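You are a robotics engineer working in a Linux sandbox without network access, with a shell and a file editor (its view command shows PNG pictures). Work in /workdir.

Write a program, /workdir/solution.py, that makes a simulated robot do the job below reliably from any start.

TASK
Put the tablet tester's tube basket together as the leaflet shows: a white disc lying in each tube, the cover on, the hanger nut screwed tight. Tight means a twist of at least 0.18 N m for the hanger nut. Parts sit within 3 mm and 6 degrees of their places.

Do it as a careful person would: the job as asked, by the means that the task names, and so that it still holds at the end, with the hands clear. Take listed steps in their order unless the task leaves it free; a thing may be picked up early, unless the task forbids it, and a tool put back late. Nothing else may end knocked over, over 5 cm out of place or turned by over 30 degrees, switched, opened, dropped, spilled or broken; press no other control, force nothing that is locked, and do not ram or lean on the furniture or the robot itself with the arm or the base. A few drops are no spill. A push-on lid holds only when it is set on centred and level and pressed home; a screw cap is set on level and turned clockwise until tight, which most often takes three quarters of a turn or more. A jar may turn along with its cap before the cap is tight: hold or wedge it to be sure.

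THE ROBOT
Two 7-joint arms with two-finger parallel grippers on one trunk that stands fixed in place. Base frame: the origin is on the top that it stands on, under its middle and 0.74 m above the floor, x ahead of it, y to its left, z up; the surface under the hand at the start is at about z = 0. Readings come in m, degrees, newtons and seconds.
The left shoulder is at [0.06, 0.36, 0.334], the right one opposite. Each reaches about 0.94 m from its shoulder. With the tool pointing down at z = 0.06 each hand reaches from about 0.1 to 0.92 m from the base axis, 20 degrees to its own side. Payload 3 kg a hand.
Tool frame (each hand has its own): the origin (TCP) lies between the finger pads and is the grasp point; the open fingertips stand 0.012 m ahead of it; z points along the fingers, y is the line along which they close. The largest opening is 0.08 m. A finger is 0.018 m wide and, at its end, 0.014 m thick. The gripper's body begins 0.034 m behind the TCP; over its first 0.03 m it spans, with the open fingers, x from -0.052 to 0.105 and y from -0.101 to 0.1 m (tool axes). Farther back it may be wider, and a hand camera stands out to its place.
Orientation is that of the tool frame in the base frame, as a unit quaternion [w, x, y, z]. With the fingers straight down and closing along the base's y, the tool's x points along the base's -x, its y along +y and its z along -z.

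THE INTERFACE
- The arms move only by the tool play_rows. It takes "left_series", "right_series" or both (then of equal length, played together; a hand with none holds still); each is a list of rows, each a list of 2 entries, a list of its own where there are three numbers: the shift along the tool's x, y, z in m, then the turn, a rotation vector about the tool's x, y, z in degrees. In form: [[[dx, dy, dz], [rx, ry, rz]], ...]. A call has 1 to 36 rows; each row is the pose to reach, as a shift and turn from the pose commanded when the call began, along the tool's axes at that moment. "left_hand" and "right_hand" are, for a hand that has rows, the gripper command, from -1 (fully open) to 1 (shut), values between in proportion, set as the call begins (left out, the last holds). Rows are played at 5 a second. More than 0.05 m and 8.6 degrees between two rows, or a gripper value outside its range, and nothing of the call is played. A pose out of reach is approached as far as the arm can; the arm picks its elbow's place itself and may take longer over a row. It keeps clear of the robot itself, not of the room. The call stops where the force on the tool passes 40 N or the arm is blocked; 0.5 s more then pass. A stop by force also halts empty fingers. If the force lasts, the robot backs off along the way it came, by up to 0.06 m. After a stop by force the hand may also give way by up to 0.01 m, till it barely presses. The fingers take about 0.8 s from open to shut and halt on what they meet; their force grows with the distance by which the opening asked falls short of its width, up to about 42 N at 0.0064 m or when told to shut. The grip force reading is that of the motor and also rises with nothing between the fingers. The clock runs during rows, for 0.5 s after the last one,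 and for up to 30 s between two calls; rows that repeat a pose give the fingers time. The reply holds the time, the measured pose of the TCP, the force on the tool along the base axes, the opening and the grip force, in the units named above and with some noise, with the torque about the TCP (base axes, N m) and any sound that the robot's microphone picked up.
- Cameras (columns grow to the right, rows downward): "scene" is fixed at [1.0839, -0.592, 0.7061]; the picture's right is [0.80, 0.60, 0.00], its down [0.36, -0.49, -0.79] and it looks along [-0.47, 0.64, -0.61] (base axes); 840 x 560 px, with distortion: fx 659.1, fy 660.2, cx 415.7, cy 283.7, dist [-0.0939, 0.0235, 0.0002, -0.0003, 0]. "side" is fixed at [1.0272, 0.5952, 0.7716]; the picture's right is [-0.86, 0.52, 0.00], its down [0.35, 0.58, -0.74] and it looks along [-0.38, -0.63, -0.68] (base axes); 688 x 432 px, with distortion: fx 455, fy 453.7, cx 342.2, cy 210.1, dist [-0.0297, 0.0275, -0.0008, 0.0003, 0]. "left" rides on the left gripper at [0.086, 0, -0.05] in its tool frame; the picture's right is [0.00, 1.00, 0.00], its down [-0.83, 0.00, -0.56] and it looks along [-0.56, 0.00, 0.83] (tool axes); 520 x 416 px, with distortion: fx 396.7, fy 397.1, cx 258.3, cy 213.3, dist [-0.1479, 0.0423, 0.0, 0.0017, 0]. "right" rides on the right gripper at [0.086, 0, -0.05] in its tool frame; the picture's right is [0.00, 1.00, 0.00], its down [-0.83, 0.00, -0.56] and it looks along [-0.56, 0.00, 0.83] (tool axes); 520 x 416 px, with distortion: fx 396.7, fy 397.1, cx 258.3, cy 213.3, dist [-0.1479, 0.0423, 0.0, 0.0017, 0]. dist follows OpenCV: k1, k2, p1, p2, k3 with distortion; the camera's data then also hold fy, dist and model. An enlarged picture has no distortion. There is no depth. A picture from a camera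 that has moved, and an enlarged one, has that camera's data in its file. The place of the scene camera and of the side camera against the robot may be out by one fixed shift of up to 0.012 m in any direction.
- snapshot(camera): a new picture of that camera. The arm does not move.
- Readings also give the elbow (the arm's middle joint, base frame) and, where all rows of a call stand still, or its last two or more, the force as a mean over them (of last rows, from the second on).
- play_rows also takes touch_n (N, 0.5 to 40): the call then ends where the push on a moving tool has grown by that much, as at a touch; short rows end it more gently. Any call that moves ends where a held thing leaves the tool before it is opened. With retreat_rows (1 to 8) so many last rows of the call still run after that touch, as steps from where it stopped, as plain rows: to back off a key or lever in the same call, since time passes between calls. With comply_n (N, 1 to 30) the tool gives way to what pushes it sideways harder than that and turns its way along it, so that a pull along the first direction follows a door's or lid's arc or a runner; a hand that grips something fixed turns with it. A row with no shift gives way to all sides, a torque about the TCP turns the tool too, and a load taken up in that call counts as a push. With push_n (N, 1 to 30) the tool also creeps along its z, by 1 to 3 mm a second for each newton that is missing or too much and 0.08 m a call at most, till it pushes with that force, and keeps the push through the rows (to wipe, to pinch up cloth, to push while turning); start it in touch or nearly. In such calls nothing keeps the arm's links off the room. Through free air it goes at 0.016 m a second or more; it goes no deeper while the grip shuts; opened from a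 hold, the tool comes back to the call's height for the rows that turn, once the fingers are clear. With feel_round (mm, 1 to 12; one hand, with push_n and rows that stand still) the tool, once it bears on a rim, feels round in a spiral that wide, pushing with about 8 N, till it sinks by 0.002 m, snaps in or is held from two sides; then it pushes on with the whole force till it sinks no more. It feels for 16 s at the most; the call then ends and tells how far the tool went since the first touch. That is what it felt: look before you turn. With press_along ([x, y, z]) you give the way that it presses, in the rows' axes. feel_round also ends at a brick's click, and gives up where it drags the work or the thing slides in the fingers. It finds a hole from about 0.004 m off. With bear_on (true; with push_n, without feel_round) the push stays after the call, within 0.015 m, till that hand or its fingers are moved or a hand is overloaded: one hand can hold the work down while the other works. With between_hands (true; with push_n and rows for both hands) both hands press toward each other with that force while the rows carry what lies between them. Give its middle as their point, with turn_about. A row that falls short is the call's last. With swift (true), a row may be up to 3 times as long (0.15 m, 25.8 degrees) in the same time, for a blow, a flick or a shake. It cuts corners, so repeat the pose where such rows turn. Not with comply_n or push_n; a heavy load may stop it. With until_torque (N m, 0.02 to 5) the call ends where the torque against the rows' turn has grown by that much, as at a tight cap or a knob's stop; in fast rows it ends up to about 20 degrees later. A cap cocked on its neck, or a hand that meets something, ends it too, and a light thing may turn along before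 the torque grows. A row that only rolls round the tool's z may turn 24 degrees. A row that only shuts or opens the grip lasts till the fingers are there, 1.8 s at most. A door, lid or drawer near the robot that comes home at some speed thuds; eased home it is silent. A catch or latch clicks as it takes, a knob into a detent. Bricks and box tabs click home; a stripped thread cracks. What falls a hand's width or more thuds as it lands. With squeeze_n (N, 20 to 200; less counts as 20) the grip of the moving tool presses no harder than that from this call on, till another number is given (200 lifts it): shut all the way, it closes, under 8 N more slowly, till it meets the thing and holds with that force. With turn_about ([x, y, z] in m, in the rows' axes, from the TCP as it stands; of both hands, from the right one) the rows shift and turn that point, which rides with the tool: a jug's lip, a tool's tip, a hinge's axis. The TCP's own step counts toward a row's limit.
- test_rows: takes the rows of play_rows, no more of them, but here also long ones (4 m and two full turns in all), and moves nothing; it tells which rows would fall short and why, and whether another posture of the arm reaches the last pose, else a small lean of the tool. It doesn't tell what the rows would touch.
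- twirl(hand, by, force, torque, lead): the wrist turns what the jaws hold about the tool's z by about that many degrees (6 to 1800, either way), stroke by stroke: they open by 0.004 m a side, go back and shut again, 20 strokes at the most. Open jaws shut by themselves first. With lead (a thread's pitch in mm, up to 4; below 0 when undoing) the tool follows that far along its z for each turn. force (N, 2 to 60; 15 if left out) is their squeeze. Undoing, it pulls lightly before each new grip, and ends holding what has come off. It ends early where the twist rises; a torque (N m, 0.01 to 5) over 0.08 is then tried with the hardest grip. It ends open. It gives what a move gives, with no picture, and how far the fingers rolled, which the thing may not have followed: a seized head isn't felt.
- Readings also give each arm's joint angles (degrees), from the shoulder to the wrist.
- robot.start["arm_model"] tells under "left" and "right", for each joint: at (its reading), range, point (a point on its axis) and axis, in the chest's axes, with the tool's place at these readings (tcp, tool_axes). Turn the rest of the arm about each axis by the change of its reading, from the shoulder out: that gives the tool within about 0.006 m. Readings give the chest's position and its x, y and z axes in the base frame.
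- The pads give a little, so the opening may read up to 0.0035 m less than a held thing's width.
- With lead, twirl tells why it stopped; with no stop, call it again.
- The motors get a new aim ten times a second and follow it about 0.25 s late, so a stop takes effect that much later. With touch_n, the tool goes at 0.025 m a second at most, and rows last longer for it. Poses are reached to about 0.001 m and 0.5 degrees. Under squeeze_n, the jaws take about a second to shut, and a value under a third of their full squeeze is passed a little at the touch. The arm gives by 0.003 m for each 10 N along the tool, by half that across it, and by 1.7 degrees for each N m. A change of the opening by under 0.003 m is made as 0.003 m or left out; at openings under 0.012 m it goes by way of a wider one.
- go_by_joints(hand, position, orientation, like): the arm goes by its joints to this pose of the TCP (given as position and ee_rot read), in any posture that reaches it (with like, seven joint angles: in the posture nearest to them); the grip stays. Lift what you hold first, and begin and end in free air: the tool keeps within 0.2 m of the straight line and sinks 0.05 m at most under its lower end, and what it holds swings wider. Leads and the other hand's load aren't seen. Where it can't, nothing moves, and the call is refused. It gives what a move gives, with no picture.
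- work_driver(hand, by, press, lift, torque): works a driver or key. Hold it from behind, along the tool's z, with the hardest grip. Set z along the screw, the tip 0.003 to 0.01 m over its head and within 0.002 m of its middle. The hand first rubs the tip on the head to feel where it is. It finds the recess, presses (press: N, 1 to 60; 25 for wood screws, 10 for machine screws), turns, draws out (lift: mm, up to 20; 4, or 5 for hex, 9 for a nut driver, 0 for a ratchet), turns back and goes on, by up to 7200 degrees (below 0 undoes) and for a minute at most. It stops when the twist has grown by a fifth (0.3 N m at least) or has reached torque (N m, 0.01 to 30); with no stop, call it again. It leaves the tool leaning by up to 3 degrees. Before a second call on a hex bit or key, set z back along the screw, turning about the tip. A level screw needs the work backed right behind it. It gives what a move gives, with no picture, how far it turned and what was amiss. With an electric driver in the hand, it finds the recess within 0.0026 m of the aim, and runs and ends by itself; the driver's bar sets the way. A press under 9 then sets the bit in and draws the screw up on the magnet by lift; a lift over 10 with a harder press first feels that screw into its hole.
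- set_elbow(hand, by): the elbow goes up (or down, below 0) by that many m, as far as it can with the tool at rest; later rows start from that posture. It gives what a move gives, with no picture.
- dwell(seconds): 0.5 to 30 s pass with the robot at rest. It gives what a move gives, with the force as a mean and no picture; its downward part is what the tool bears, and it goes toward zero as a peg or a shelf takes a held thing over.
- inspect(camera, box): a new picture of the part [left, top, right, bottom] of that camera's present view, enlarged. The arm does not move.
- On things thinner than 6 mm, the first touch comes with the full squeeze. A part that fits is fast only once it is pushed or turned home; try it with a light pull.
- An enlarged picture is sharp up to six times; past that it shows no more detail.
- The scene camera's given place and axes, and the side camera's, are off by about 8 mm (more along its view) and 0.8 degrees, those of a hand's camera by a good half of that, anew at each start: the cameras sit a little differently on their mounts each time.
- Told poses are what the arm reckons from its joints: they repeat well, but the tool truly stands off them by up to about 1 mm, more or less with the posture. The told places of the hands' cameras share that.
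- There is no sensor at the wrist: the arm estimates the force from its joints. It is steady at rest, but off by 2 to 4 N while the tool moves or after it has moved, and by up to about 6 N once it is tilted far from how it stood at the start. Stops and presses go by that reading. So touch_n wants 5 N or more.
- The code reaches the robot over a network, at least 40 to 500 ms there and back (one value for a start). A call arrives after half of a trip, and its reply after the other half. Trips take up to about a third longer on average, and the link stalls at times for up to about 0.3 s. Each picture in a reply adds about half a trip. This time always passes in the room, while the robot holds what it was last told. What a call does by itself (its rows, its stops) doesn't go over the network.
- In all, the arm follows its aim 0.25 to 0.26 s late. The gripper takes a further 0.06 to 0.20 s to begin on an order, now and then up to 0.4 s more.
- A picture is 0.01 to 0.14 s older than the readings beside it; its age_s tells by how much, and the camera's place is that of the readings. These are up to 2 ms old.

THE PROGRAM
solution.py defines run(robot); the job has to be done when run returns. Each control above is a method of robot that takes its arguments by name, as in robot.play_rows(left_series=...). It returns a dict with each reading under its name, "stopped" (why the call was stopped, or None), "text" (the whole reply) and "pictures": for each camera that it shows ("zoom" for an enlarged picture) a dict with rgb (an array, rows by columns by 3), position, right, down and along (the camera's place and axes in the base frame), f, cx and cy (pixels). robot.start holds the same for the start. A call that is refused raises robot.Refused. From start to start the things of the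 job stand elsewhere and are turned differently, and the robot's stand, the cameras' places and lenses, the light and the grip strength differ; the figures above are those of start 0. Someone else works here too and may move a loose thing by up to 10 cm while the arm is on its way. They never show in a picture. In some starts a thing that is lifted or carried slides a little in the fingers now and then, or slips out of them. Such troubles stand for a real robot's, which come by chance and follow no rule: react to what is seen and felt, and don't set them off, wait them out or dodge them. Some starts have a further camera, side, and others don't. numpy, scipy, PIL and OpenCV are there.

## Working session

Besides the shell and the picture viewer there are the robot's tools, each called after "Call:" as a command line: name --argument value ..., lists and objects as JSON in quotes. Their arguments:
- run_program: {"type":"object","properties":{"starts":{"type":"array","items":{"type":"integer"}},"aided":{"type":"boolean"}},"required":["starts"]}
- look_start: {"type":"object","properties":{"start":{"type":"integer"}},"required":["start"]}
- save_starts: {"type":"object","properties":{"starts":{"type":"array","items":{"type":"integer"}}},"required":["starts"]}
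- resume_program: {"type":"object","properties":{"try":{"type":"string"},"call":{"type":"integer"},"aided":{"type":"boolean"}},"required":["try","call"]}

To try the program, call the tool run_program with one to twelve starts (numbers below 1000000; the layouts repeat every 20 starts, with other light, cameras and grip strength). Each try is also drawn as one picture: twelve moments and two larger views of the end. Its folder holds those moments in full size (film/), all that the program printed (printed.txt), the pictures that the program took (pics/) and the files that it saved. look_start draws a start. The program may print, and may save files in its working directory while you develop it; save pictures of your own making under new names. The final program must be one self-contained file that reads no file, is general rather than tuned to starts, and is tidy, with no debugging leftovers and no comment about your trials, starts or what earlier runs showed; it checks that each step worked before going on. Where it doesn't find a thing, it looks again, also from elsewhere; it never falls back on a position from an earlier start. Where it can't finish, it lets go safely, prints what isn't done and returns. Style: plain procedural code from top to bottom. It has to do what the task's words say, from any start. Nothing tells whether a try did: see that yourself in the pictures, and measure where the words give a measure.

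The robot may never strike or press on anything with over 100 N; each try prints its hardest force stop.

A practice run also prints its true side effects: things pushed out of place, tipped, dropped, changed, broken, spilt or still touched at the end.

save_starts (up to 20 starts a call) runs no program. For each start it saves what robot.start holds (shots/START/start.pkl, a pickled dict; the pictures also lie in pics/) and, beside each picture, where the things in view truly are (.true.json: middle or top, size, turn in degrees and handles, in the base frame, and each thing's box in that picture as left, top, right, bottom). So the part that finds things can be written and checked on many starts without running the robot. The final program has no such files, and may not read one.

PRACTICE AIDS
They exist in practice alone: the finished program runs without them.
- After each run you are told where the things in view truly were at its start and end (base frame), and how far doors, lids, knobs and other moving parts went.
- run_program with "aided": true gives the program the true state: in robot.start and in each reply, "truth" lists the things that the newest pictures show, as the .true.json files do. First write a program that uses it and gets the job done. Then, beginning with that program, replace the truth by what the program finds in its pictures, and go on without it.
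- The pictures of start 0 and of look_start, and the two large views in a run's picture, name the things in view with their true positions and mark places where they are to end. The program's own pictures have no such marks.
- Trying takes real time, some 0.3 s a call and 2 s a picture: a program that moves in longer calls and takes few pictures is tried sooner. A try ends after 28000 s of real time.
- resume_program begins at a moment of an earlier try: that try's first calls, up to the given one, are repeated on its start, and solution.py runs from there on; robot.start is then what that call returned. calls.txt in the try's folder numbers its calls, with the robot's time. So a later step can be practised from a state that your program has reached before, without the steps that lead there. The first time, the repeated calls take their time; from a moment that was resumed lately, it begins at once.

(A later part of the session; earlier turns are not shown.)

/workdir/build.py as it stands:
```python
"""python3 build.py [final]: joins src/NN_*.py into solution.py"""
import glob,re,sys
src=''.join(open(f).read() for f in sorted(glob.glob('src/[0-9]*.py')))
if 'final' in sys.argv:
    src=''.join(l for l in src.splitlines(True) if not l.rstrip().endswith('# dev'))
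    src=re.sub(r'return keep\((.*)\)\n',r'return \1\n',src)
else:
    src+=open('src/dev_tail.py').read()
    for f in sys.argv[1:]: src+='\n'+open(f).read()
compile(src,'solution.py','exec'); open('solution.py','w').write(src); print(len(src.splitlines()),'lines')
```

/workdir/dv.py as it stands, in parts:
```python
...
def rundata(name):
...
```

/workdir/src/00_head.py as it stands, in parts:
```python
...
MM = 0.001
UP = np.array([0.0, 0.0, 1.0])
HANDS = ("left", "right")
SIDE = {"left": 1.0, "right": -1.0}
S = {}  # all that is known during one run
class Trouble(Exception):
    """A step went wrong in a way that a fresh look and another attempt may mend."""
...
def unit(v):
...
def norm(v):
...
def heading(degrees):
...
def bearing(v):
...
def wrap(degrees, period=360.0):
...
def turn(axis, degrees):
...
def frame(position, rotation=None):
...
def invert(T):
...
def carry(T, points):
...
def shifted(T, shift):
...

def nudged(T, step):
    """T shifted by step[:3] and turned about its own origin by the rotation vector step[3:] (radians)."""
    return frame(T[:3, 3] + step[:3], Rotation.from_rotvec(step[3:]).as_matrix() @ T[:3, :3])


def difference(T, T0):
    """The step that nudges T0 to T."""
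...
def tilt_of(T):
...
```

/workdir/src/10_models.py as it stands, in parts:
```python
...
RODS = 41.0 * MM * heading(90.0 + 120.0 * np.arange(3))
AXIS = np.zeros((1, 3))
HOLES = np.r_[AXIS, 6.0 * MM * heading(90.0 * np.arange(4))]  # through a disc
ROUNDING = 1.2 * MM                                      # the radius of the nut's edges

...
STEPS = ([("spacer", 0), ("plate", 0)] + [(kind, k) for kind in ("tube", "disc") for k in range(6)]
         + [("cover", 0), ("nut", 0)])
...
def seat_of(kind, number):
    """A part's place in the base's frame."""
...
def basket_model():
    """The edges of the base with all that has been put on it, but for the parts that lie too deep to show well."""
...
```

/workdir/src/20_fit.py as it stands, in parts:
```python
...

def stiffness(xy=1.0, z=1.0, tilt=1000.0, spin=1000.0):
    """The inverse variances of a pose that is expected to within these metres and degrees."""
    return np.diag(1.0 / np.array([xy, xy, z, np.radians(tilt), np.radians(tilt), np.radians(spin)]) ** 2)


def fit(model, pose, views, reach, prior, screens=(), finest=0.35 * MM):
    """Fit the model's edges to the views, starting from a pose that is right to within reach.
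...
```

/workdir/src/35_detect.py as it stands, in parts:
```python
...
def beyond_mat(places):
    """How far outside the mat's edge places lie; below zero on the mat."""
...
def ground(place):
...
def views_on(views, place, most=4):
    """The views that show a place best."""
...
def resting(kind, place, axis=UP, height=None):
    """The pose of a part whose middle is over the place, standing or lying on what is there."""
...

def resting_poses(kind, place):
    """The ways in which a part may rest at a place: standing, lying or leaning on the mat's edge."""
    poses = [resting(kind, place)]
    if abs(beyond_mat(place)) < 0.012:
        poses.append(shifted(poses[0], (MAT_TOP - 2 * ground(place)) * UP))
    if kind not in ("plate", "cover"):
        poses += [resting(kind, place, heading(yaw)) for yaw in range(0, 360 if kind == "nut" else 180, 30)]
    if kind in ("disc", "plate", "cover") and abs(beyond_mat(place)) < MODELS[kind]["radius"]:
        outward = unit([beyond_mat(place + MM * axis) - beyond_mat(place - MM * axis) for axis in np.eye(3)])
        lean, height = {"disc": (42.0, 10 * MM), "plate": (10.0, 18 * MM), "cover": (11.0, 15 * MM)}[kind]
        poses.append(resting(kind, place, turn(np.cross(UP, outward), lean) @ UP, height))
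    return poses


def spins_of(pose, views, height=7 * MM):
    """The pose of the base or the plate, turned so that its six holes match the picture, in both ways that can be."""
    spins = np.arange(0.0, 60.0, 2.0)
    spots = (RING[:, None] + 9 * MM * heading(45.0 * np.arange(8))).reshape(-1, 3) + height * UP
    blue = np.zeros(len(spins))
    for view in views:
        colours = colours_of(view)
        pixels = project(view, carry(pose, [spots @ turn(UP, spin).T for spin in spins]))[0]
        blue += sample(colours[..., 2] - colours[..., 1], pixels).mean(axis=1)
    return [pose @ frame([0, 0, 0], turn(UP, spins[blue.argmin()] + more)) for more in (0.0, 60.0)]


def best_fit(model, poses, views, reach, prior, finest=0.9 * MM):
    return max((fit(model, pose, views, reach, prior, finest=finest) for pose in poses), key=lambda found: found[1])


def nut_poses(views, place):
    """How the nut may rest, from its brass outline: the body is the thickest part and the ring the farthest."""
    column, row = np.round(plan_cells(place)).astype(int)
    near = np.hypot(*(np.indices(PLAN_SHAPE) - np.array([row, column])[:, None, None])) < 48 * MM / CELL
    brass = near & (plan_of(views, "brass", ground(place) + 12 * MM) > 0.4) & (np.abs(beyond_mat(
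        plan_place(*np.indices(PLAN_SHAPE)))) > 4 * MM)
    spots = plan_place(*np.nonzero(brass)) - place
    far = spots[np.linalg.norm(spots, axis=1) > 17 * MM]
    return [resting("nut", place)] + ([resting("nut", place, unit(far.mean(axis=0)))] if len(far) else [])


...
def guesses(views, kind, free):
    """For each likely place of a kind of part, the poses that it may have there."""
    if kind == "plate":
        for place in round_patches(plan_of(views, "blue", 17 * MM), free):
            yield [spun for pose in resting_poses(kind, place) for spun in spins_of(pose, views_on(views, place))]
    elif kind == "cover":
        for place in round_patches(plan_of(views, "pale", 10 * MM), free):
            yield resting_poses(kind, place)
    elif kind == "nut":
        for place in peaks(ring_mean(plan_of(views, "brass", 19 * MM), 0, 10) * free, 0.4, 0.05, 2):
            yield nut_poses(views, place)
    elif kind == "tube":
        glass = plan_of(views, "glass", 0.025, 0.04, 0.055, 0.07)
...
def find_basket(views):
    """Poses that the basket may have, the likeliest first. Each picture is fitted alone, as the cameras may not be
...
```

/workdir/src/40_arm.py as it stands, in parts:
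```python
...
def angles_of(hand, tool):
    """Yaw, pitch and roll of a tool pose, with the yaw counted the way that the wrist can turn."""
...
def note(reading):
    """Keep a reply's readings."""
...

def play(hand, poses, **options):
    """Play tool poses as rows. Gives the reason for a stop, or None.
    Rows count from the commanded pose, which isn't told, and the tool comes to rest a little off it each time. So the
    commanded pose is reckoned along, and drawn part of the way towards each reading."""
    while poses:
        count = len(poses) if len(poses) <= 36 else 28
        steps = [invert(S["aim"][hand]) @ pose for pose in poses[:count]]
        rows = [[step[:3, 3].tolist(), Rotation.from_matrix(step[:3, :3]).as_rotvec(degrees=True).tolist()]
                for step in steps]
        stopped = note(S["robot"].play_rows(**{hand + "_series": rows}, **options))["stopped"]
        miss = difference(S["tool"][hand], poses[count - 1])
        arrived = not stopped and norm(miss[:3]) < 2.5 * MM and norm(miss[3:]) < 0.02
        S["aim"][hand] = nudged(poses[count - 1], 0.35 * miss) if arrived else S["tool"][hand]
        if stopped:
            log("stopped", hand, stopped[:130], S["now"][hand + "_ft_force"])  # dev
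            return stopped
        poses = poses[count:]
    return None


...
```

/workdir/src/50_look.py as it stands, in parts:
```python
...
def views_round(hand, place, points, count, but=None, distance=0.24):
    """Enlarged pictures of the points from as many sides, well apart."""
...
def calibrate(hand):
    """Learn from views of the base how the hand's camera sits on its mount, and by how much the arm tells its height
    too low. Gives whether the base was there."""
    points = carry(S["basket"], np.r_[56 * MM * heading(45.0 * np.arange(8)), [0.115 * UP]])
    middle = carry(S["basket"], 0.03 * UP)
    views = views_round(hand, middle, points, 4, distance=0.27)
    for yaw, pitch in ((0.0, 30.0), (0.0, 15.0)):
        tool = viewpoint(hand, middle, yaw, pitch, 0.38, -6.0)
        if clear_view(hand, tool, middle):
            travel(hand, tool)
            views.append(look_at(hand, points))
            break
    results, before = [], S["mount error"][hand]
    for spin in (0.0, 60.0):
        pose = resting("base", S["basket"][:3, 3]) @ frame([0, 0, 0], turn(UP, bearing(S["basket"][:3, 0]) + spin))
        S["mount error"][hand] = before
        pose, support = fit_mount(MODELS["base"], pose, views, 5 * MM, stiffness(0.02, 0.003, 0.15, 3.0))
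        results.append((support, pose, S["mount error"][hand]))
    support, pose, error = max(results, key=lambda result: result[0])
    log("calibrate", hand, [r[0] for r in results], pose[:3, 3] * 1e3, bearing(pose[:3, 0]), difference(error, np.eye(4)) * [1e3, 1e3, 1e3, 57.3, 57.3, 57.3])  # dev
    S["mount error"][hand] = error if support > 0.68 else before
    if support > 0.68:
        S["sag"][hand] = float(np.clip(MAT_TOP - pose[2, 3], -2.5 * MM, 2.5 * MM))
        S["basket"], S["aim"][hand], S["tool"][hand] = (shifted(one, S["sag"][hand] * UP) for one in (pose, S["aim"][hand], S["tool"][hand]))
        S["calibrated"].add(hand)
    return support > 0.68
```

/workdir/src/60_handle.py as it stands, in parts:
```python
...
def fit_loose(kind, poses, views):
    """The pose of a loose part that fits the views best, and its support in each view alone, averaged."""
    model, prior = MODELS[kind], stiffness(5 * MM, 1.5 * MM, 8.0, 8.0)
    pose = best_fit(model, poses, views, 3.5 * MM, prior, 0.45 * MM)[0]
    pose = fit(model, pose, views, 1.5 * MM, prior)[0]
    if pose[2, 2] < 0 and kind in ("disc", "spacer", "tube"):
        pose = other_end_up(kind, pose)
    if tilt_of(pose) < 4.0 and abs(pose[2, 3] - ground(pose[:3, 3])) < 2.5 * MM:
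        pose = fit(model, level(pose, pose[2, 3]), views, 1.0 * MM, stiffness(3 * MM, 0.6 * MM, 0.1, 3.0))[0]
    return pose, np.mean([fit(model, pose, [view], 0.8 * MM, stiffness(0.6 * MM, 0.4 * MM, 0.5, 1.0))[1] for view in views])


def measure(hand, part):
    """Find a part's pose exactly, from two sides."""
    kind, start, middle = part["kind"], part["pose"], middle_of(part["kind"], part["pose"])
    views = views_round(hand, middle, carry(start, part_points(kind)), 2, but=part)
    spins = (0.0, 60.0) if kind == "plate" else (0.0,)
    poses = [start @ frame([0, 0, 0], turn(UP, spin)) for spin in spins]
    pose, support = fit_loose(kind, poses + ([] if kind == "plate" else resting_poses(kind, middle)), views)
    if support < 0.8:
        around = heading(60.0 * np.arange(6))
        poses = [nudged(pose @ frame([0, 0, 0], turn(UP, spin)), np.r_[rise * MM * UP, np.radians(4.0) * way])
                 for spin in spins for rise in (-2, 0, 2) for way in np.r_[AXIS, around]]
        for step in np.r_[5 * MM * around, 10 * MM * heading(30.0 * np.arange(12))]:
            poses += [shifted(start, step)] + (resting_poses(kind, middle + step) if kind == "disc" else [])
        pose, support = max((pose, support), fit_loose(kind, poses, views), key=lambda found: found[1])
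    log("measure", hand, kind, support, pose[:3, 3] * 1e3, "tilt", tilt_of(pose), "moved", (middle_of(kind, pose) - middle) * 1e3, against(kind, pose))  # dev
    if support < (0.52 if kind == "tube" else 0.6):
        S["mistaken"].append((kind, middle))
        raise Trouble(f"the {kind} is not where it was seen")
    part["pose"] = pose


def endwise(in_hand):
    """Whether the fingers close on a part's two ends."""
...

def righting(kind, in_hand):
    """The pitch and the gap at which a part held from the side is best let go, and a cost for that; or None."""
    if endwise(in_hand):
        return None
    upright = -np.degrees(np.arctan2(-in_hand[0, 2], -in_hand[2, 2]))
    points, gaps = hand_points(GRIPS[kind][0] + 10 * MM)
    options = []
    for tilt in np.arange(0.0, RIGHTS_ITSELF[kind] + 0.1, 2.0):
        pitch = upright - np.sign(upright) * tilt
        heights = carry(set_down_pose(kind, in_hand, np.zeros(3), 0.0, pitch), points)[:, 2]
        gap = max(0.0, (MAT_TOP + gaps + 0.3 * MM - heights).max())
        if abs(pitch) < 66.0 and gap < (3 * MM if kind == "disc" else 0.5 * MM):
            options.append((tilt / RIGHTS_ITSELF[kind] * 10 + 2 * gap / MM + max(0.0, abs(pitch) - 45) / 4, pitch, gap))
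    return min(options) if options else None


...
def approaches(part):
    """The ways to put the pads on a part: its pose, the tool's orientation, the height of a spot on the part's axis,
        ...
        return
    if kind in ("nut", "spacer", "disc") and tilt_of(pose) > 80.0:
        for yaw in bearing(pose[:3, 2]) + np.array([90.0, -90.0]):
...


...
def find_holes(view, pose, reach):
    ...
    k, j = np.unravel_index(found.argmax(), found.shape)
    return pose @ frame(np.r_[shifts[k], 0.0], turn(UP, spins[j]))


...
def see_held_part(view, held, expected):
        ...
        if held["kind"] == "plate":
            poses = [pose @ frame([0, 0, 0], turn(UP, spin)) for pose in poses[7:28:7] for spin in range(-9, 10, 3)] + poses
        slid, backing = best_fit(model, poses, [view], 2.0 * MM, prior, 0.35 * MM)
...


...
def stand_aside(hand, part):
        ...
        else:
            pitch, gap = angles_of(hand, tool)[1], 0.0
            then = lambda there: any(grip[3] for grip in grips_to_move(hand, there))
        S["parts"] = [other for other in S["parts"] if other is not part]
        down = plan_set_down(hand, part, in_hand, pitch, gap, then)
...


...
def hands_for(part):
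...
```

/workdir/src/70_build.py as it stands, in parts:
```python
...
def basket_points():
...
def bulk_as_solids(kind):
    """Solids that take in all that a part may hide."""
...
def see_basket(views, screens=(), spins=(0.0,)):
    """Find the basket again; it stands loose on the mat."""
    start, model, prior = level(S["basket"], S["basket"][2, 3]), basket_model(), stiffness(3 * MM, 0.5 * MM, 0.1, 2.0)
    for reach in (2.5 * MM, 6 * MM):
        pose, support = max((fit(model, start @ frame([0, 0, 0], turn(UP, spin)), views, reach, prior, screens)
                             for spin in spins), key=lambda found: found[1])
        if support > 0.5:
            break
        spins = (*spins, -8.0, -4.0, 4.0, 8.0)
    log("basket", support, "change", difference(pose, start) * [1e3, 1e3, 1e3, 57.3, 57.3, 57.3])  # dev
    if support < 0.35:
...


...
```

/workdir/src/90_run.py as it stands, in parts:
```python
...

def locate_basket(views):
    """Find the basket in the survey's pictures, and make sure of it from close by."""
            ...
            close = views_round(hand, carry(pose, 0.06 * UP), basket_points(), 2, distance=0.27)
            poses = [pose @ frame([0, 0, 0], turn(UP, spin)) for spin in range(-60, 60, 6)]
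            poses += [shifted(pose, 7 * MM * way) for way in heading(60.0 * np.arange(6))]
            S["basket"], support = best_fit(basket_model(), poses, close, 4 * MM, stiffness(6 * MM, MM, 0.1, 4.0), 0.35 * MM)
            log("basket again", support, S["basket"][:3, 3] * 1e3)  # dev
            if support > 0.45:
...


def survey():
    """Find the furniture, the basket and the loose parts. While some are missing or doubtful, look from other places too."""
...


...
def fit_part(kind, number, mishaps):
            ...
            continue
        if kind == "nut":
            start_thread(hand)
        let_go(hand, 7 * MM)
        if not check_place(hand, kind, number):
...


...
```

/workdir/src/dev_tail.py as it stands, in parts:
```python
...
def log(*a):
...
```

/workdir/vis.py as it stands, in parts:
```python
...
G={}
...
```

View /workdir/v/a.png

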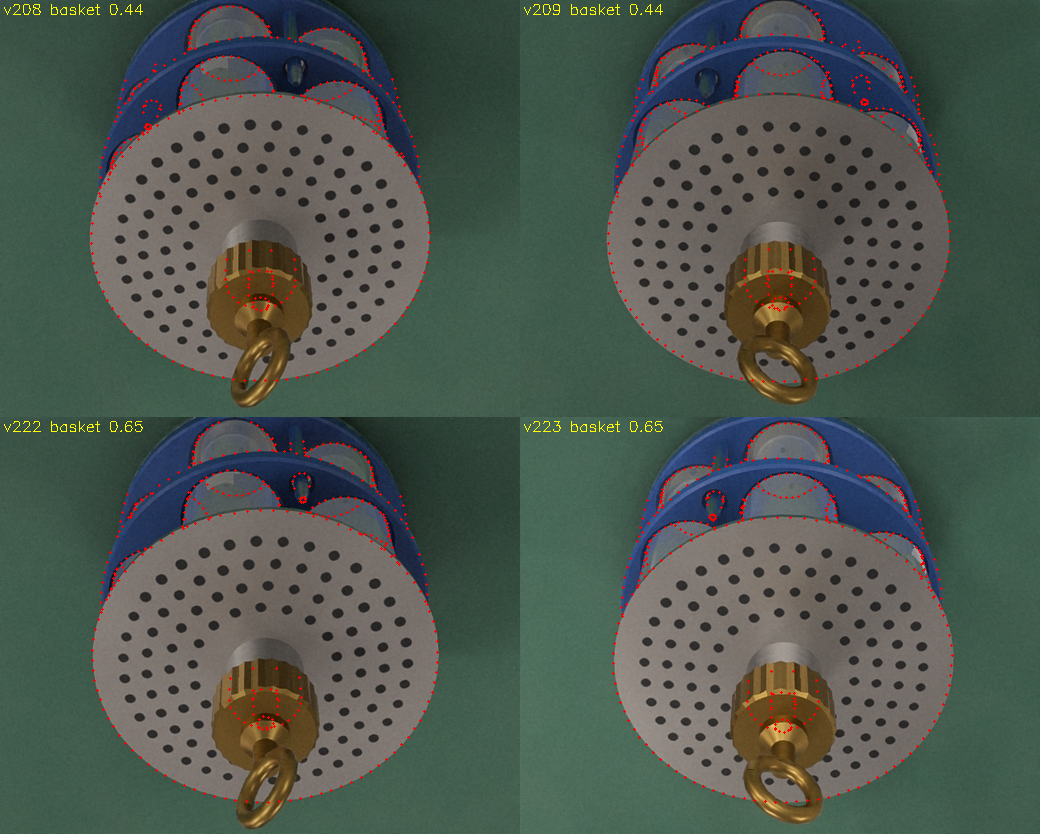

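```bash
cd /workdir && cp -r src src_bak_0330 && python3 - <<'EOF'
import re
def sub(f,a,b):
    s=open(f).read(); assert s.count(a)==1,(f,a,s.count(a)); open(f,'w').write(s.replace(a,b))
# scatter of places
sub('src/10_models.py','AXIS = np.zeros((1, 3))\n','AXIS = np.zeros((1, 3))\nSCATTER = np.r_[AXIS, 5 * MM * heading(60.0 * np.arange(6)), 10 * MM * heading(30.0 * np.arange(12))]\n')
sub('src/20_fit.py','''def tilt_placeholder''' if False else '''def stiffness(''','''def stiffness(''')
sub('src/00_head.py','''def nudged(T, step):''','''def spun(T, degrees):
    """T turned about its own z axis."""
    return T @ frame([0, 0, 0], turn(UP, degrees))


def nudged(T, step):''')
sub('src/35_detect.py','''def best_fit(model, poses, views, reach, prior, finest=0.9 * MM):
    return max((fit(model, pose, views, reach, prior, finest=finest) for pose in poses), key=lambda found: found[1])
''','''def best_fit(model, poses, views, reach, prior, finest=0.9 * MM, screens=()):
    return max((fit(model, pose, views, reach, prior, screens, finest) for pose in poses), key=lambda found: found[1])
''')
sub('src/35_detect.py','''    return [pose @ frame([0, 0, 0], turn(UP, spins[blue.argmin()] + more)) for more in (0.0, 60.0)]''',
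'''    return [spun(pose, spins[blue.argmin()] + more) for more in (0.0, 60.0)]''')
sub('src/35_detect.py','''            yield [spun for pose in resting_poses(kind, place) for spun in spins_of(pose, views_on(views, place))]''',
'''            yield [one for pose in resting_poses(kind, place) for one in spins_of(pose, views_on(views, place))]''')
sub('src/70_build.py','''    for reach in (2.5 * MM, 6 * MM):
        pose, support = max((fit(model, start @ frame([0, 0, 0], turn(UP, spin)), views, reach, prior, screens)
                             for spin in spins), key=lambda found: found[1])
        if support > 0.5:
            break
        spins = (*spins, -8.0, -4.0, 4.0, 8.0)
''','''    pose, support = best_fit(model, [spun(start, spin) for spin in spins], views, 2.5 * MM, prior, 0.35 * MM, screens)
    if support < 0.52:
        poses = [shifted(spun(start, spin), step) for spin in {*spins, -8.0, -4.0, 4.0, 8.0} for step in SCATTER]
        pose = best_fit(model, [pose] + poses, views, 3.5 * MM, prior, screens=screens)[0]
        pose, support = fit(model, pose, views, 1.5 * MM, prior, screens)
''')
sub('src/90_run.py','''            poses = [pose @ frame([0, 0, 0], turn(UP, spin)) for spin in range(-60, 60, 6)]
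            poses += [shifted(pose, 7 * MM * way) for way in heading(60.0 * np.arange(6))]
            S["basket"], support = best_fit(basket_model(), poses, close, 4 * MM, stiffness(6 * MM, MM, 0.1, 4.0), 0.35 * MM)
''','''            for reach, steps in ((4 * MM, SCATTER), (2 * MM, AXIS)):
                poses = [spun(pose, spin) for spin in range(-60, 60, 5)] + [shifted(pose, step) for step in steps]
                pose, support = best_fit(basket_model(), poses, close, reach, stiffness(6 * MM, MM, 0.1, 4.0), 0.35 * MM)
            S["basket"] = pose
''')
# the arm may still be settling
sub('src/40_arm.py','''        miss = difference(S["tool"][hand], poses[count - 1])
        arrived = not stopped and norm(miss[:3]) < 2.5 * MM and norm(miss[3:]) < 0.02
        S["aim"][hand] = nudged(poses[count - 1], 0.35 * miss) if arrived else S["tool"][hand]
''','''        last = poses[count - 1]
        if not (stopped or "push_n" in options or stands_at(hand, last)):
            log("settling", difference(S["tool"][hand], last) * [1e3, 1e3, 1e3, 57.3, 57.3, 57.3])  # dev
            note(S["robot"].dwell(seconds=1.5))
        arrived = not stopped and stands_at(hand, last)
        S["aim"][hand] = nudged(last, 0.35 * difference(S["tool"][hand], last)) if arrived else S["tool"][hand]
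''')
sub('src/40_arm.py','''def play(hand, poses, **options):''','''def stands_at(hand, tool):
    miss = difference(S["tool"][hand], tool)
    return norm(miss[:3]) < 2.5 * MM and norm(miss[3:]) < 0.02


def play(hand, poses, **options):''')
# the nut propped on its ring
sub('src/35_detect.py','''def resting_poses(kind, place):''','''def propped_nut(place, way):
    """The pose of the nut when it has tipped over on to its ring, which lies flat in that direction."""
    return resting("nut", place, unit(way - 0.38 * UP), ground(place) + 14.2 * MM)


def resting_poses(kind, place):''')
sub('src/35_detect.py','''    if kind in ("disc", "plate", "cover") and abs(beyond_mat(place))''','''    if kind == "nut":
        poses += [propped_nut(place, heading(yaw)) for yaw in range(0, 360, 30)]
    if kind in ("disc", "plate", "cover") and abs(beyond_mat(place))''')
sub('src/35_detect.py','''    return [resting("nut", place)] + ([resting("nut", place, unit(far.mean(axis=0)))] if len(far) else [])''',
'''    ways = [unit(far.mean(axis=0))] if len(far) else []
    return resting_poses("nut", place) + [pose for way in ways for pose in (resting("nut", place, way), propped_nut(place, way))]''')
sub('src/60_handle.py','''    poses = [start @ frame([0, 0, 0], turn(UP, spin)) for spin in spins]
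''','''    poses = [spun(start, spin) for spin in spins]
''')
sub('src/60_handle.py','''        around = heading(60.0 * np.arange(6))
        poses = [nudged(pose @ frame([0, 0, 0], turn(UP, spin)), np.r_[rise * MM * UP, np.radians(4.0) * way])
                 for spin in spins for rise in (-2, 0, 2) for way in np.r_[AXIS, around]]
        for step in np.r_[5 * MM * around, 10 * MM * heading(30.0 * np.arange(12))]:
            poses += [shifted(start, step)] + (resting_poses(kind, middle + step) if kind == "disc" else [])
''','''        poses = [nudged(spun(pose, spin), np.r_[rise * MM * UP, np.radians(4.0) * way])
                 for spin in spins for rise in (-2, 0, 2) for way in np.r_[AXIS, heading(60.0 * np.arange(6))]]
        for step in SCATTER:
            poses += [shifted(start, step)] + (resting_poses(kind, middle + step) if kind in ("disc", "nut", "spacer") else [])
''')
sub('src/60_handle.py','''    return pose @ frame(np.r_[shifts[k], 0.0], turn(UP, spins[j]))''','''    return pose @ frame(np.r_[shifts[k], 0.0], turn(UP, spins[j]))''')
sub('src/60_handle.py','''[pose @ frame([0, 0, 0], turn(UP, spin)) for pose in poses[7:28:7]''','''[spun(pose, spin) for pose in poses[7:28:7]''')
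sub('src/50_look.py','''        pose = resting("base", S["basket"][:3, 3]) @ frame([0, 0, 0], turn(UP, bearing(S["basket"][:3, 0]) + spin))''',
'''        pose = spun(resting("base", S["basket"][:3, 3]), bearing(S["basket"][:3, 0]) + spin)''')
sub('src/60_handle.py','''and tilt_of(pose) > 80.0:''','''and abs(tilt_of(pose) - 90.0) < 10.0:''')
sub('src/60_handle.py','''    upright = -np.degrees(np.arctan2(-in_hand[0, 2], -in_hand[2, 2]))
    points, gaps''','''    upright = upright_pitch(in_hand)
    points, gaps''')
sub('src/60_handle.py','''def righting(kind, in_hand):''','''def upright_pitch(in_hand):
    """The tool's pitch at which a part held from the side stands upright."""
    return -np.degrees(np.arctan2(-in_hand[0, 2], -in_hand[2, 2]))


def righting(kind, in_hand):''')
sub('src/60_handle.py','''            pitch, gap = angles_of(hand, tool)[1], 0.0
            then''','''            pitch, gap = angles_of(hand, tool)[1], 0.0
            pitch += np.sign(upright_pitch(in_hand) - pitch) * max(0.0, tilt_of(part["pose"]) - 90.0) * (not endwise(in_hand))
            then''')
EOF
python3 build.py && cat rs.sh src/resume_dev.py vis.py && cat > t17.py <<'EOF'
from dv import *
V,T=rundata('030_start59')
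S['fitted']=[s for s in STEPS if s[0]!='nut']
close=V[208:210]
pose=frame([0.56037,-0.01419,0.009],turn(UP,89))
for reach, steps in ((4 * MM, SCATTER), (2 * MM, AXIS)):
    poses = [spun(pose, spin) for spin in range(-60, 60, 5)] + [shifted(pose, step) for step in steps]
    pose, support = best_fit(basket_model(), poses, close, reach, stiffness(6 * MM, MM, 0.1, 4.0), 0.35 * MM)
    print(pose[:3,3]*1e3,bearing(pose[:3,0]),support)
S['fitted']=list(STEPS)
import time
S['basket']=frame([0.5659,-0.0181,0.009],turn(UP,89)); G['log']=print
t=time.time(); see_basket([V[195]],[(bulk_as_solids('nut'),S['basket']@seat_of('nut',0))],np.arange(4.0,-45,-4)); print(S['basket'][:3,3],bearing(S['basket'][:3,0]),time.time()-t)
V,T=rundata('030_start53')
S['basket']=frame([0.6159,-0.0397,0.009],turn(UP,79.8)); G['log']=print
t=time.time(); see_basket([V[257]],[(bulk_as_solids('nut'),S['basket']@seat_of('nut',0))],np.arange(4.0,-45,-4)); print(S['basket'][:3,3],bearing(S['basket'][:3,0]),time.time()-t)
EOF
python3 t17.py
```

```text
2208 lines
#!/bin/bash
# rs.sh RUN CALL [body file]: build a solution that resumes from a checkpoint
cat > src/resume_dev.py <<EOT
def _run(robot):
    restore(robot, "$1", $2)
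$( [ -n "$3" ] && cat $3 || echo "    job()" )
EOT
python3 build.py src/resume_dev.py
def _run(robot):
    restore(robot, "026_start45", 498)
    global BEARING
    hand = "right"; yaws = stroke_range(hand)
    nut = S["basket"] @ seat_of("nut", 0)
    nut = frame(nut[:3, 3])
    def one(deg, sq, **limit):
        nonlocal nut
        yaw = yaws[0] if deg > 0 else yaws[0] + deg
        if deg < 0: move(hand, over_nut(nut, yaw, 0.04), pace=1.3)
        b0 = S["basket"].copy()
        tw = turn_nut(hand, nut, yaw, deg, sq, **limit)
        went = yaw - angles_of(hand, S["tool"][hand])[0]
        nut, gap, ring = see_nut(hand, yaws[0], nut)
        T = {t["name"][-3:]: t["yaw"] for t in S.get("dev truth") or []}
        log("TRIAL", deg, sq, BEARING, limit.get("until_torque"), "->", tw, went, "ring", ring % 180, "true", (T.get("nut", 0) - T.get("ase", 0)) % 180, "base", bearing(S["basket"][:3, 0]), T.get("ase"), "moved", norm((S["basket"] - b0)[:2, 3]) * 1e3)
        return ring
    nut, gap, ring = see_nut(hand, yaws[0], nut)
    one(110, 21.0)
    for sq, tq, push in ((21, 0, 20), (21, 0, 28), (30, 0, 28), (40, 0, 28), (21, .2, 28), (21, .3, 28), (21, .4, 28), (21, .5, 28), (21, .6, 28), (21, .8, 28), (40, .4, 28), (40, .6, 28), (40, .8, 28), (40, .3, 20), (40, .4, 20), (40, .5, 20), (40, .6, 20)):
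        BEARING = float(push)
        one(round(wrap(ring - 120, 180) + 120 - 35) if 0 else 90, float(sq), **(dict(until_torque=tq) if tq else {}))
        BEARING = 28.0
        ring = nut_ring = see_nut(hand, yaws[0], nut)[2]
        for _ in range(2):
            back = 125 - (wrap(ring - 90, 180) + 90)
            if back > 8: ring = one(-round(back), 40.0)
import pickle,cv2,numpy as np,glob
from mont import mont
G={}
def lib(*names):
    src=''.join(open(f).read() for f in sorted(glob.glob('src/[0-9]*.py')) if not names or f[4:6] in names)
    exec(compile(src,'lib','exec'),G); return G
from dat import *
from scipy.spatial.transform import Rotation
def views_of(s,run='004'):
    d=load(s,run); S=G['S']; S['mount error']={h:np.eye(4) for h in ('left','right')}; V=[]
    for v in d['views']:
        q=v['read']['ee_rot']; T=G['frame'](v['read']['position'],Rotation.from_quat(q[1:]+q[:1]).as_matrix())
        w=G['make_view'](v['hand'],v,T,0.08); w['tag']=v['tag']; V.append(w)
    S['white']={}
    for h in ('left','right'):
        px=np.concatenate([w['rgb'][:300].reshape(-1,3) for w in V if w['hand']==h and w['tag']=='survey']).astype(float)
        l=px.sum(1); S['white'][h]=np.median(px[l>np.percentile(l,70)],axis=0)
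    return V,d['truth']
def draw(model,pose,view,scale=2,img=None,col=(0,0,255),screens=()):
    im=cv2.resize(view['rgb'][...,::-1].copy(),None,fx=scale,fy=scale,interpolation=cv2.INTER_CUBIC) if img is None else img
    p,t,n=G['edges_in_view'](model,pose,view,0.001,screens)
    for u in G['project'](view,G['carry'](pose,p))[0]:
        cv2.circle(im,tuple(int(round(a)) for a in (u+0.5)*scale-0.5),1,col,-1)
    return im
def rectify(view,pose,z,half,res=0.0001):
    n=int(half/res); g=np.arange(-n,n+1)*res; X,Y=np.meshgrid(g,-g)
    P=G['carry'](pose,np.stack([X,Y,0*X+z],-1)); px=G['project'](view,P)[0].astype(np.float32)
    return cv2.remap(view['rgb'][...,::-1].copy(),px,None,cv2.INTER_CUBIC)
[560.35965922 -14.31952848   8.67885844] 77.54363476093326 0.44070425629615784
[560.27605877 -14.47693657   8.16065638] 77.24894102707047 0.4704183340072632
basket 0.7505862712860107 change [-4.92540924e+00  3.74315170e+00  3.98937832e-01  6.35629175e-04
  1.88532288e-02 -1.22982242e+01]
[ 0.56097459 -0.01435685  0.00939894] 76.70268179840697 35.596691846847534
basket 0.7866453528404236 change [-5.10901456e+00  5.09373656e+00  4.22520091e-03 -9.84324648e-03
  1.24152678e-02 -1.38364598e+01]
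[ 0.61079099 -0.03460626  0.00900423] 65.96456028706041 38.420753479003906
```

```bash
cd /workdir && cat > t17.py <<'EOF'
from dv import *
V,T=rundata('030_start59')
S['fitted']=[s for s in STEPS if s[0]!='nut']
pose=frame([0.56037,-0.01419,0.009],turn(UP,77))
for i in (208,209,222,223):
    p,s=fit(basket_model(),pose,[V[i]],3*MM,stiffness(6*MM,MM,0.1,4.0))
    p2,s2=fit(basket_model(),pose,[V[i]],3*MM,stiffness(6*MM,3*MM,1.0,4.0))
    print(i,V[i]['hand'],(p[:3,3]*1e3).round(2),round(bearing(p[:3,0]),1),round(s,2),'|',(p2[:3,3]*1e3).round(2),round(tilt_of(p2),2),round(s2,2),(V[i]['tool'][:3,3]*1e3).round(1),angles_of(V[i]['hand'],V[i]['tool']).round(1))
print(S['sag'])
EOF
python3 t17.py; grep -n "c67[0-9] " runs/030_start59/log.txt | cut -c1-250; sed -n '671,677p' runs/030_start59/calls.txt | cut -c1-200
```

```text
208 right [559.98 -14.72   8.55] 76.8 0.64 | [560.06 -14.99   8.26] 0.32 0.64 [509.2 -13.8 250.9] [-0.1  0.  -0.1]
209 right [560.82 -14.61   9.43] 76.7 0.66 | [560.96 -14.77   9.33] 0.33 0.68 [551.1 -64.3 251.3] [79.9  0.1  0.2]
222 right [560.88 -14.03   8.46] 76.8 0.64 | [560.94 -14.27   8.34] 0.31 0.64 [510.1 -13.8 251.3] [-0.1 -0.  -0.2]
223 right [560.62 -14.46   9.26] 76.7 0.68 | [560.76 -14.59   9.27] 0.27 0.7 [550.6 -65.2 251.6] [80.   0.1  0.1]
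{'left': 0.0004624332035674944, 'right': -5.8731101634190014e-05}
495:1453.0 c671 v207 find basket [[0.78 [560.37 -14.19 8.89]]]
496:1469.1 c676 v209 basket again 0.44 [560.21 -14.50 8.34]
497:1469.1 c676 v209 TROUBLE the basket's base is not to be found
498:1469.1 c676 v209 CHECKPOINT 676 fitted 15
671 1453.5 s snapshot
672 1459.6 s play_rows
673 1464.5 s play_rows
674 1465.0 s inspect
675 1469.1 s play_rows
676 1469.5 s inspect
677 1477.3 s dwell
```

```bash
cd /workdir && python3 - <<'EOF'
def sub(f,a,b):
    s=open(f).read(); assert s.count(a)==1,(f,a,s.count(a)); open(f,'w').write(s.replace(a,b))
sub('src/35_detect.py','''def nut_poses(views, place):''','''def agreement(model, pose, views):
    """A pose's support in each view alone, averaged: the views differ a little on where the hand was."""
    return np.mean([fit(model, pose, [view], 0.8 * MM, stiffness(0.6 * MM, 0.4 * MM, 0.5, 1.0))[1] for view in views])


def nut_poses(views, place):''')
sub('src/60_handle.py','''    return pose, np.mean([fit(model, pose, [view], 0.8 * MM, stiffness(0.6 * MM, 0.4 * MM, 0.5, 1.0))[1] for view in views])''','''    return pose, agreement(model, pose, views)''')
s=open('src/90_run.py').read()
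a=s.index('def locate_basket'); b=s.index('def survey()')
s=s[:a]+'''def see_basket_anew(pose):
    """Make sure from close by that the basket is near this pose. Its holes look alike after a turn by 60 degrees,
    and only the rods tell the two apart."""
    hand = next(hand for hand in hands_for(dict(pose=pose)) if not S["held"][hand])
    views, model = views_round(hand, carry(pose, 0.06 * UP), basket_points(), 2, distance=0.27), basket_model()
    start = pose
    for reach, steps in ((4 * MM, SCATTER), (2 * MM, AXIS)):
        poses = [spun(pose, spin) for spin in range(-30, 30, 5)] + [shifted(pose, step) for step in steps]
        pose = best_fit(model, poses, views, reach, stiffness(6 * MM, MM, 0.1, 4.0), 0.6 * MM)[0]
    spin = bearing((invert(start) @ pose)[:3, 0])
    poses = [spun(pose, wrap(spin + more, 120.0) - spin) for more in (0.0, 60.0)]
    S["basket"] = max(poses, key=lambda pose: agreement(model, pose, views))
    log("basket again", [agreement(model, pose, views) for pose in poses], S["basket"][:3, 3] * 1e3, bearing(S["basket"][:3, 0]))  # dev
    return agreement(model, S["basket"], views) > 0.48


def locate_basket(views):
    """Find the basket in the survey's pictures. The first time, the cameras are calibrated on it."""
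    known = bearing(S.get("basket", np.eye(4))[:3, 0])
    for pose in find_basket(views):
        if len(S["calibrated"]) == 2:
            S["basket"] = frame(pose[:3, 3], turn(UP, known))
            found = see_basket_anew(S["basket"])
        else:
            S["basket"], hands = pose, sorted(HANDS, key=lambda hand: S["tool"][hand][1, 3] * SIDE[hand])
            found = all(hand in S["calibrated"] or calibrate(hand) for hand in hands)
        if found:
            return
    raise Trouble("the basket's base is not to be found")


'''+s[b:]
open('src/90_run.py','w').write(s)
EOF
python3 build.py; cat > t17.py <<'EOF'
from dv import *
import re,glob,time
for run in sorted(glob.glob('runs/030_start*')):
    L=open(run+'/log.txt').read().split('\n')
    if not any('basket again' in l for l in L): continue
    V,T=rundata(run[5:]); G['log']=print
    n=0
    for l in L:
        m=re.search(r'CHECKPOINT \d+ fitted (\d+)',l)
        if m: n=int(m.group(1))
        m=re.search(r'v(\d+) basket again (\S+) \[(\S+) (\S+) (\S+)\]',l)
        if m:
            i=int(m.group(1)); S['fitted']=list(STEPS[:min(n,15)])
            f=max(V[i]['fits'],key=lambda f:f['support'])
            G['views_round']=lambda *a,**k:V[i-1:i+1]
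            S['held']={'left':None,'right':None}
            p=shifted(spun(f['pose'],-13),[0.002,-0.002,0]); S['basket']=p
            t=time.time(); print(run[-2:],n,m.group(2),round(bearing(f['pose'][:3,0]),1),end=' '); see_basket_anew(p)
EOF
python3 t17.py 2>&1 | sed 's/np.float64//g; s/\([0-9]\.[0-9][0-9]\)[0-9]*/\1/g'
```

```text
2222 lines
41 15 0.68 35.9 basket again [(0.67), (0.64)] [505.90  12.33   9.29] 35.90
46 9 0.64 90.2 basket again [(0.66), (0.65)] [570.55  70.40   8.32] 90.24
50 0 0.89 79.3 basket again [(0.89), (0.71)] [644.16 -54.89    8.66] 79.29
53 1 0.90 82.5 basket again [(0.90), (0.73)] [604.83  -49.33   9.16] 82.49
53 12 0.67 82.5 basket again [(0.69), (0.68)] [605.23 -48.88   8.89] 82.54
53 14 0.61 82.5 basket again [(0.63), (0.62)] [605.37 -48.99   8.83 ] 82.53
53 16 0.59 65.9 basket again [(0.62), (0.58)] [610.68 -35.22   9.69] 66.04
54 2 0.74 17.5 basket again [(0.73), (0.70)] [496.06 -30.13   8.94] 17.61
58 6 0.61 21.4 basket again [(0.62), (0.54)] [589.30  20.91   8.87] 21.47
58 11 0.68 21.5 basket again [(0.69), (0.67)] [589.08   20.70   8.84] 21.51
58 15 0.70 20.3 basket again [(0.74), (0.71)] [587.83   20.55   9.50] 20.28
58 15 0.74 20.1 basket again [(0.74), (0.71)] [587.97   20.44   9.06] 20.05
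58 15 0.68 20.2 basket again [(0.75), (0.72)] [588.01   20.28   9.17] 20.24
58 15 0.71 20.1 basket again [(0.74), (0.71)] [587.97  20.29    8.87] 20.07
58 15 0.72 20.0 basket again [(0.74), (0.72)] [588.15   20.47   9.10] 20.01
59 1 0.88 91.7 basket again [(0.90), (0.74)] [557.90 -26.25   8.30] 91.70
59 16 0.44 137.2 basket again [(0.57), (0.60)] [560.30 -14.54   7.96] 77.15
59 15 0.65 76.7 basket again [(0.66), (0.63)] [560.75 -14.21   8.61] 76.60
```

```bash
cd /workdir && python3 - <<'EOF'
def sub(f,a,b):
    s=open(f).read(); assert s.count(a)==1,(f,a,s.count(a)); open(f,'w').write(s.replace(a,b))
sub('src/90_run.py','''    spin = bearing((invert(start) @ pose)[:3, 0])
    poses = [spun(pose, wrap(spin + more, 120.0) - spin) for more in (0.0, 60.0)]
    S["basket"] = max(poses, key=lambda pose: agreement(model, pose, views))
    log("basket again", [agreement(model, pose, views) for pose in poses], S["basket"][:3, 3] * 1e3, bearing(S["basket"][:3, 0]))  # dev
    return agreement(model, S["basket"], views) > 0.48
''','''    spin = bearing((invert(start) @ pose)[:3, 0])
    near, far = (spun(pose, wrap(spin, 60.0) - spin + more) for more in (0.0, -60.0 * np.sign(wrap(spin, 60.0))))
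    supports = [agreement(model, one, views) for one in (near, far)]
    S["basket"] = far if supports[1] > supports[0] + 0.045 else near
    log("basket again", supports, S["basket"][:3, 3] * 1e3, bearing(S["basket"][:3, 0]))  # dev
    return max(supports) > 0.48
''')
EOF
./rs.sh 030_start58 634
```

```text
2227 lines
```

Call:
resume_program --try "030_start58" --call 634 --aided true

```text
start 58: the program ran to its end; ended at 1842 s after 312 calls; force stops 0; side effects: none; picture: runs/031_start58/film.png
truly, at the start (base frame, m): basket base middle [0.589, 0.021, 0.063], turned 22.0 degrees; basket spacer middle [0.646, -0.066, 0.027], turned 89.0 degrees; basket guide plate middle [0.689, 0.192, 0.019], turned 160.0 degrees; basket tube middle [0.68, -0.408, 0.039], turned -76.0 degrees; basket disc middle [0.699, 0.339, 0.014], turned -89.0 degrees; basket tube middle [0.485, -0.143, 0.048], turned 82.0 degrees; basket disc middle [0.511, 0.307, 0.014], turned -96.0 degrees; basket tube middle [0.435, -0.156, 0.048], turned -63.0 degrees; basket disc middle [0.461, -0.004, 0.014], turned -123.0 degrees; basket tube middle [0.553, -0.304, 0.048], turned 119.0 degrees; basket disc middle [0.438, 0.312, 0.01], turned 40.0 degrees; basket tube middle [0.678, -0.12, 0.048], turned -78.0 degrees; basket disc middle [0.716, 0.071, 0.014], turned -129.0 degrees; basket tube middle [0.446, -0.08, 0.048], turned -16.0 degrees; basket disc middle [0.718, 0.28, 0.014], turned -12.0 degrees; basket cover middle [0.465, 0.189, 0.016], turned 97.0 degrees
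truly, at the end (base frame, m): basket base middle [0.605, 0.017, 0.063], turned -12.0 degrees; basket spacer middle [0.605, 0.016, 0.04], turned 43.0 degrees; basket guide plate middle [0.605, 0.017, 0.068], turned 108.0 degrees; basket tube middle [0.584, -0.007, 0.054], turned -72.0 degrees; basket disc middle [0.636, 0.011, 0.02], turned -147.0 degrees; basket tube middle [0.575, 0.023, 0.054], turned 41.0 degrees; basket disc middle [0.575, 0.023, 0.02], turned -158.0 degrees; basket disc middle [0.585, -0.006, 0.02], turned -151.0 degrees; basket tube middle [0.636, 0.01, 0.054], turned 78.0 degrees; basket disc middle [0.615, -0.013, 0.02], turned -40.0 degrees; basket tube middle [0.596, 0.046, 0.054], turned -156.0 degrees; basket disc middle [0.626, 0.04, 0.02], turned -148.0 degrees; basket disc middle [0.596, 0.047, 0.02], turned -38.0 degrees; basket cover middle [0.605, 0.016, 0.1], turned 51.0 degrees; hanger nut middle [0.605, 0.017, 0.129], turned -72.0 degrees
At the nut: the nut is not in the fingers.
At the nut: the right arm was stopped on its way.
At the nut: the left arm fell short on its way.
The basket is together and its nut is tight.
```

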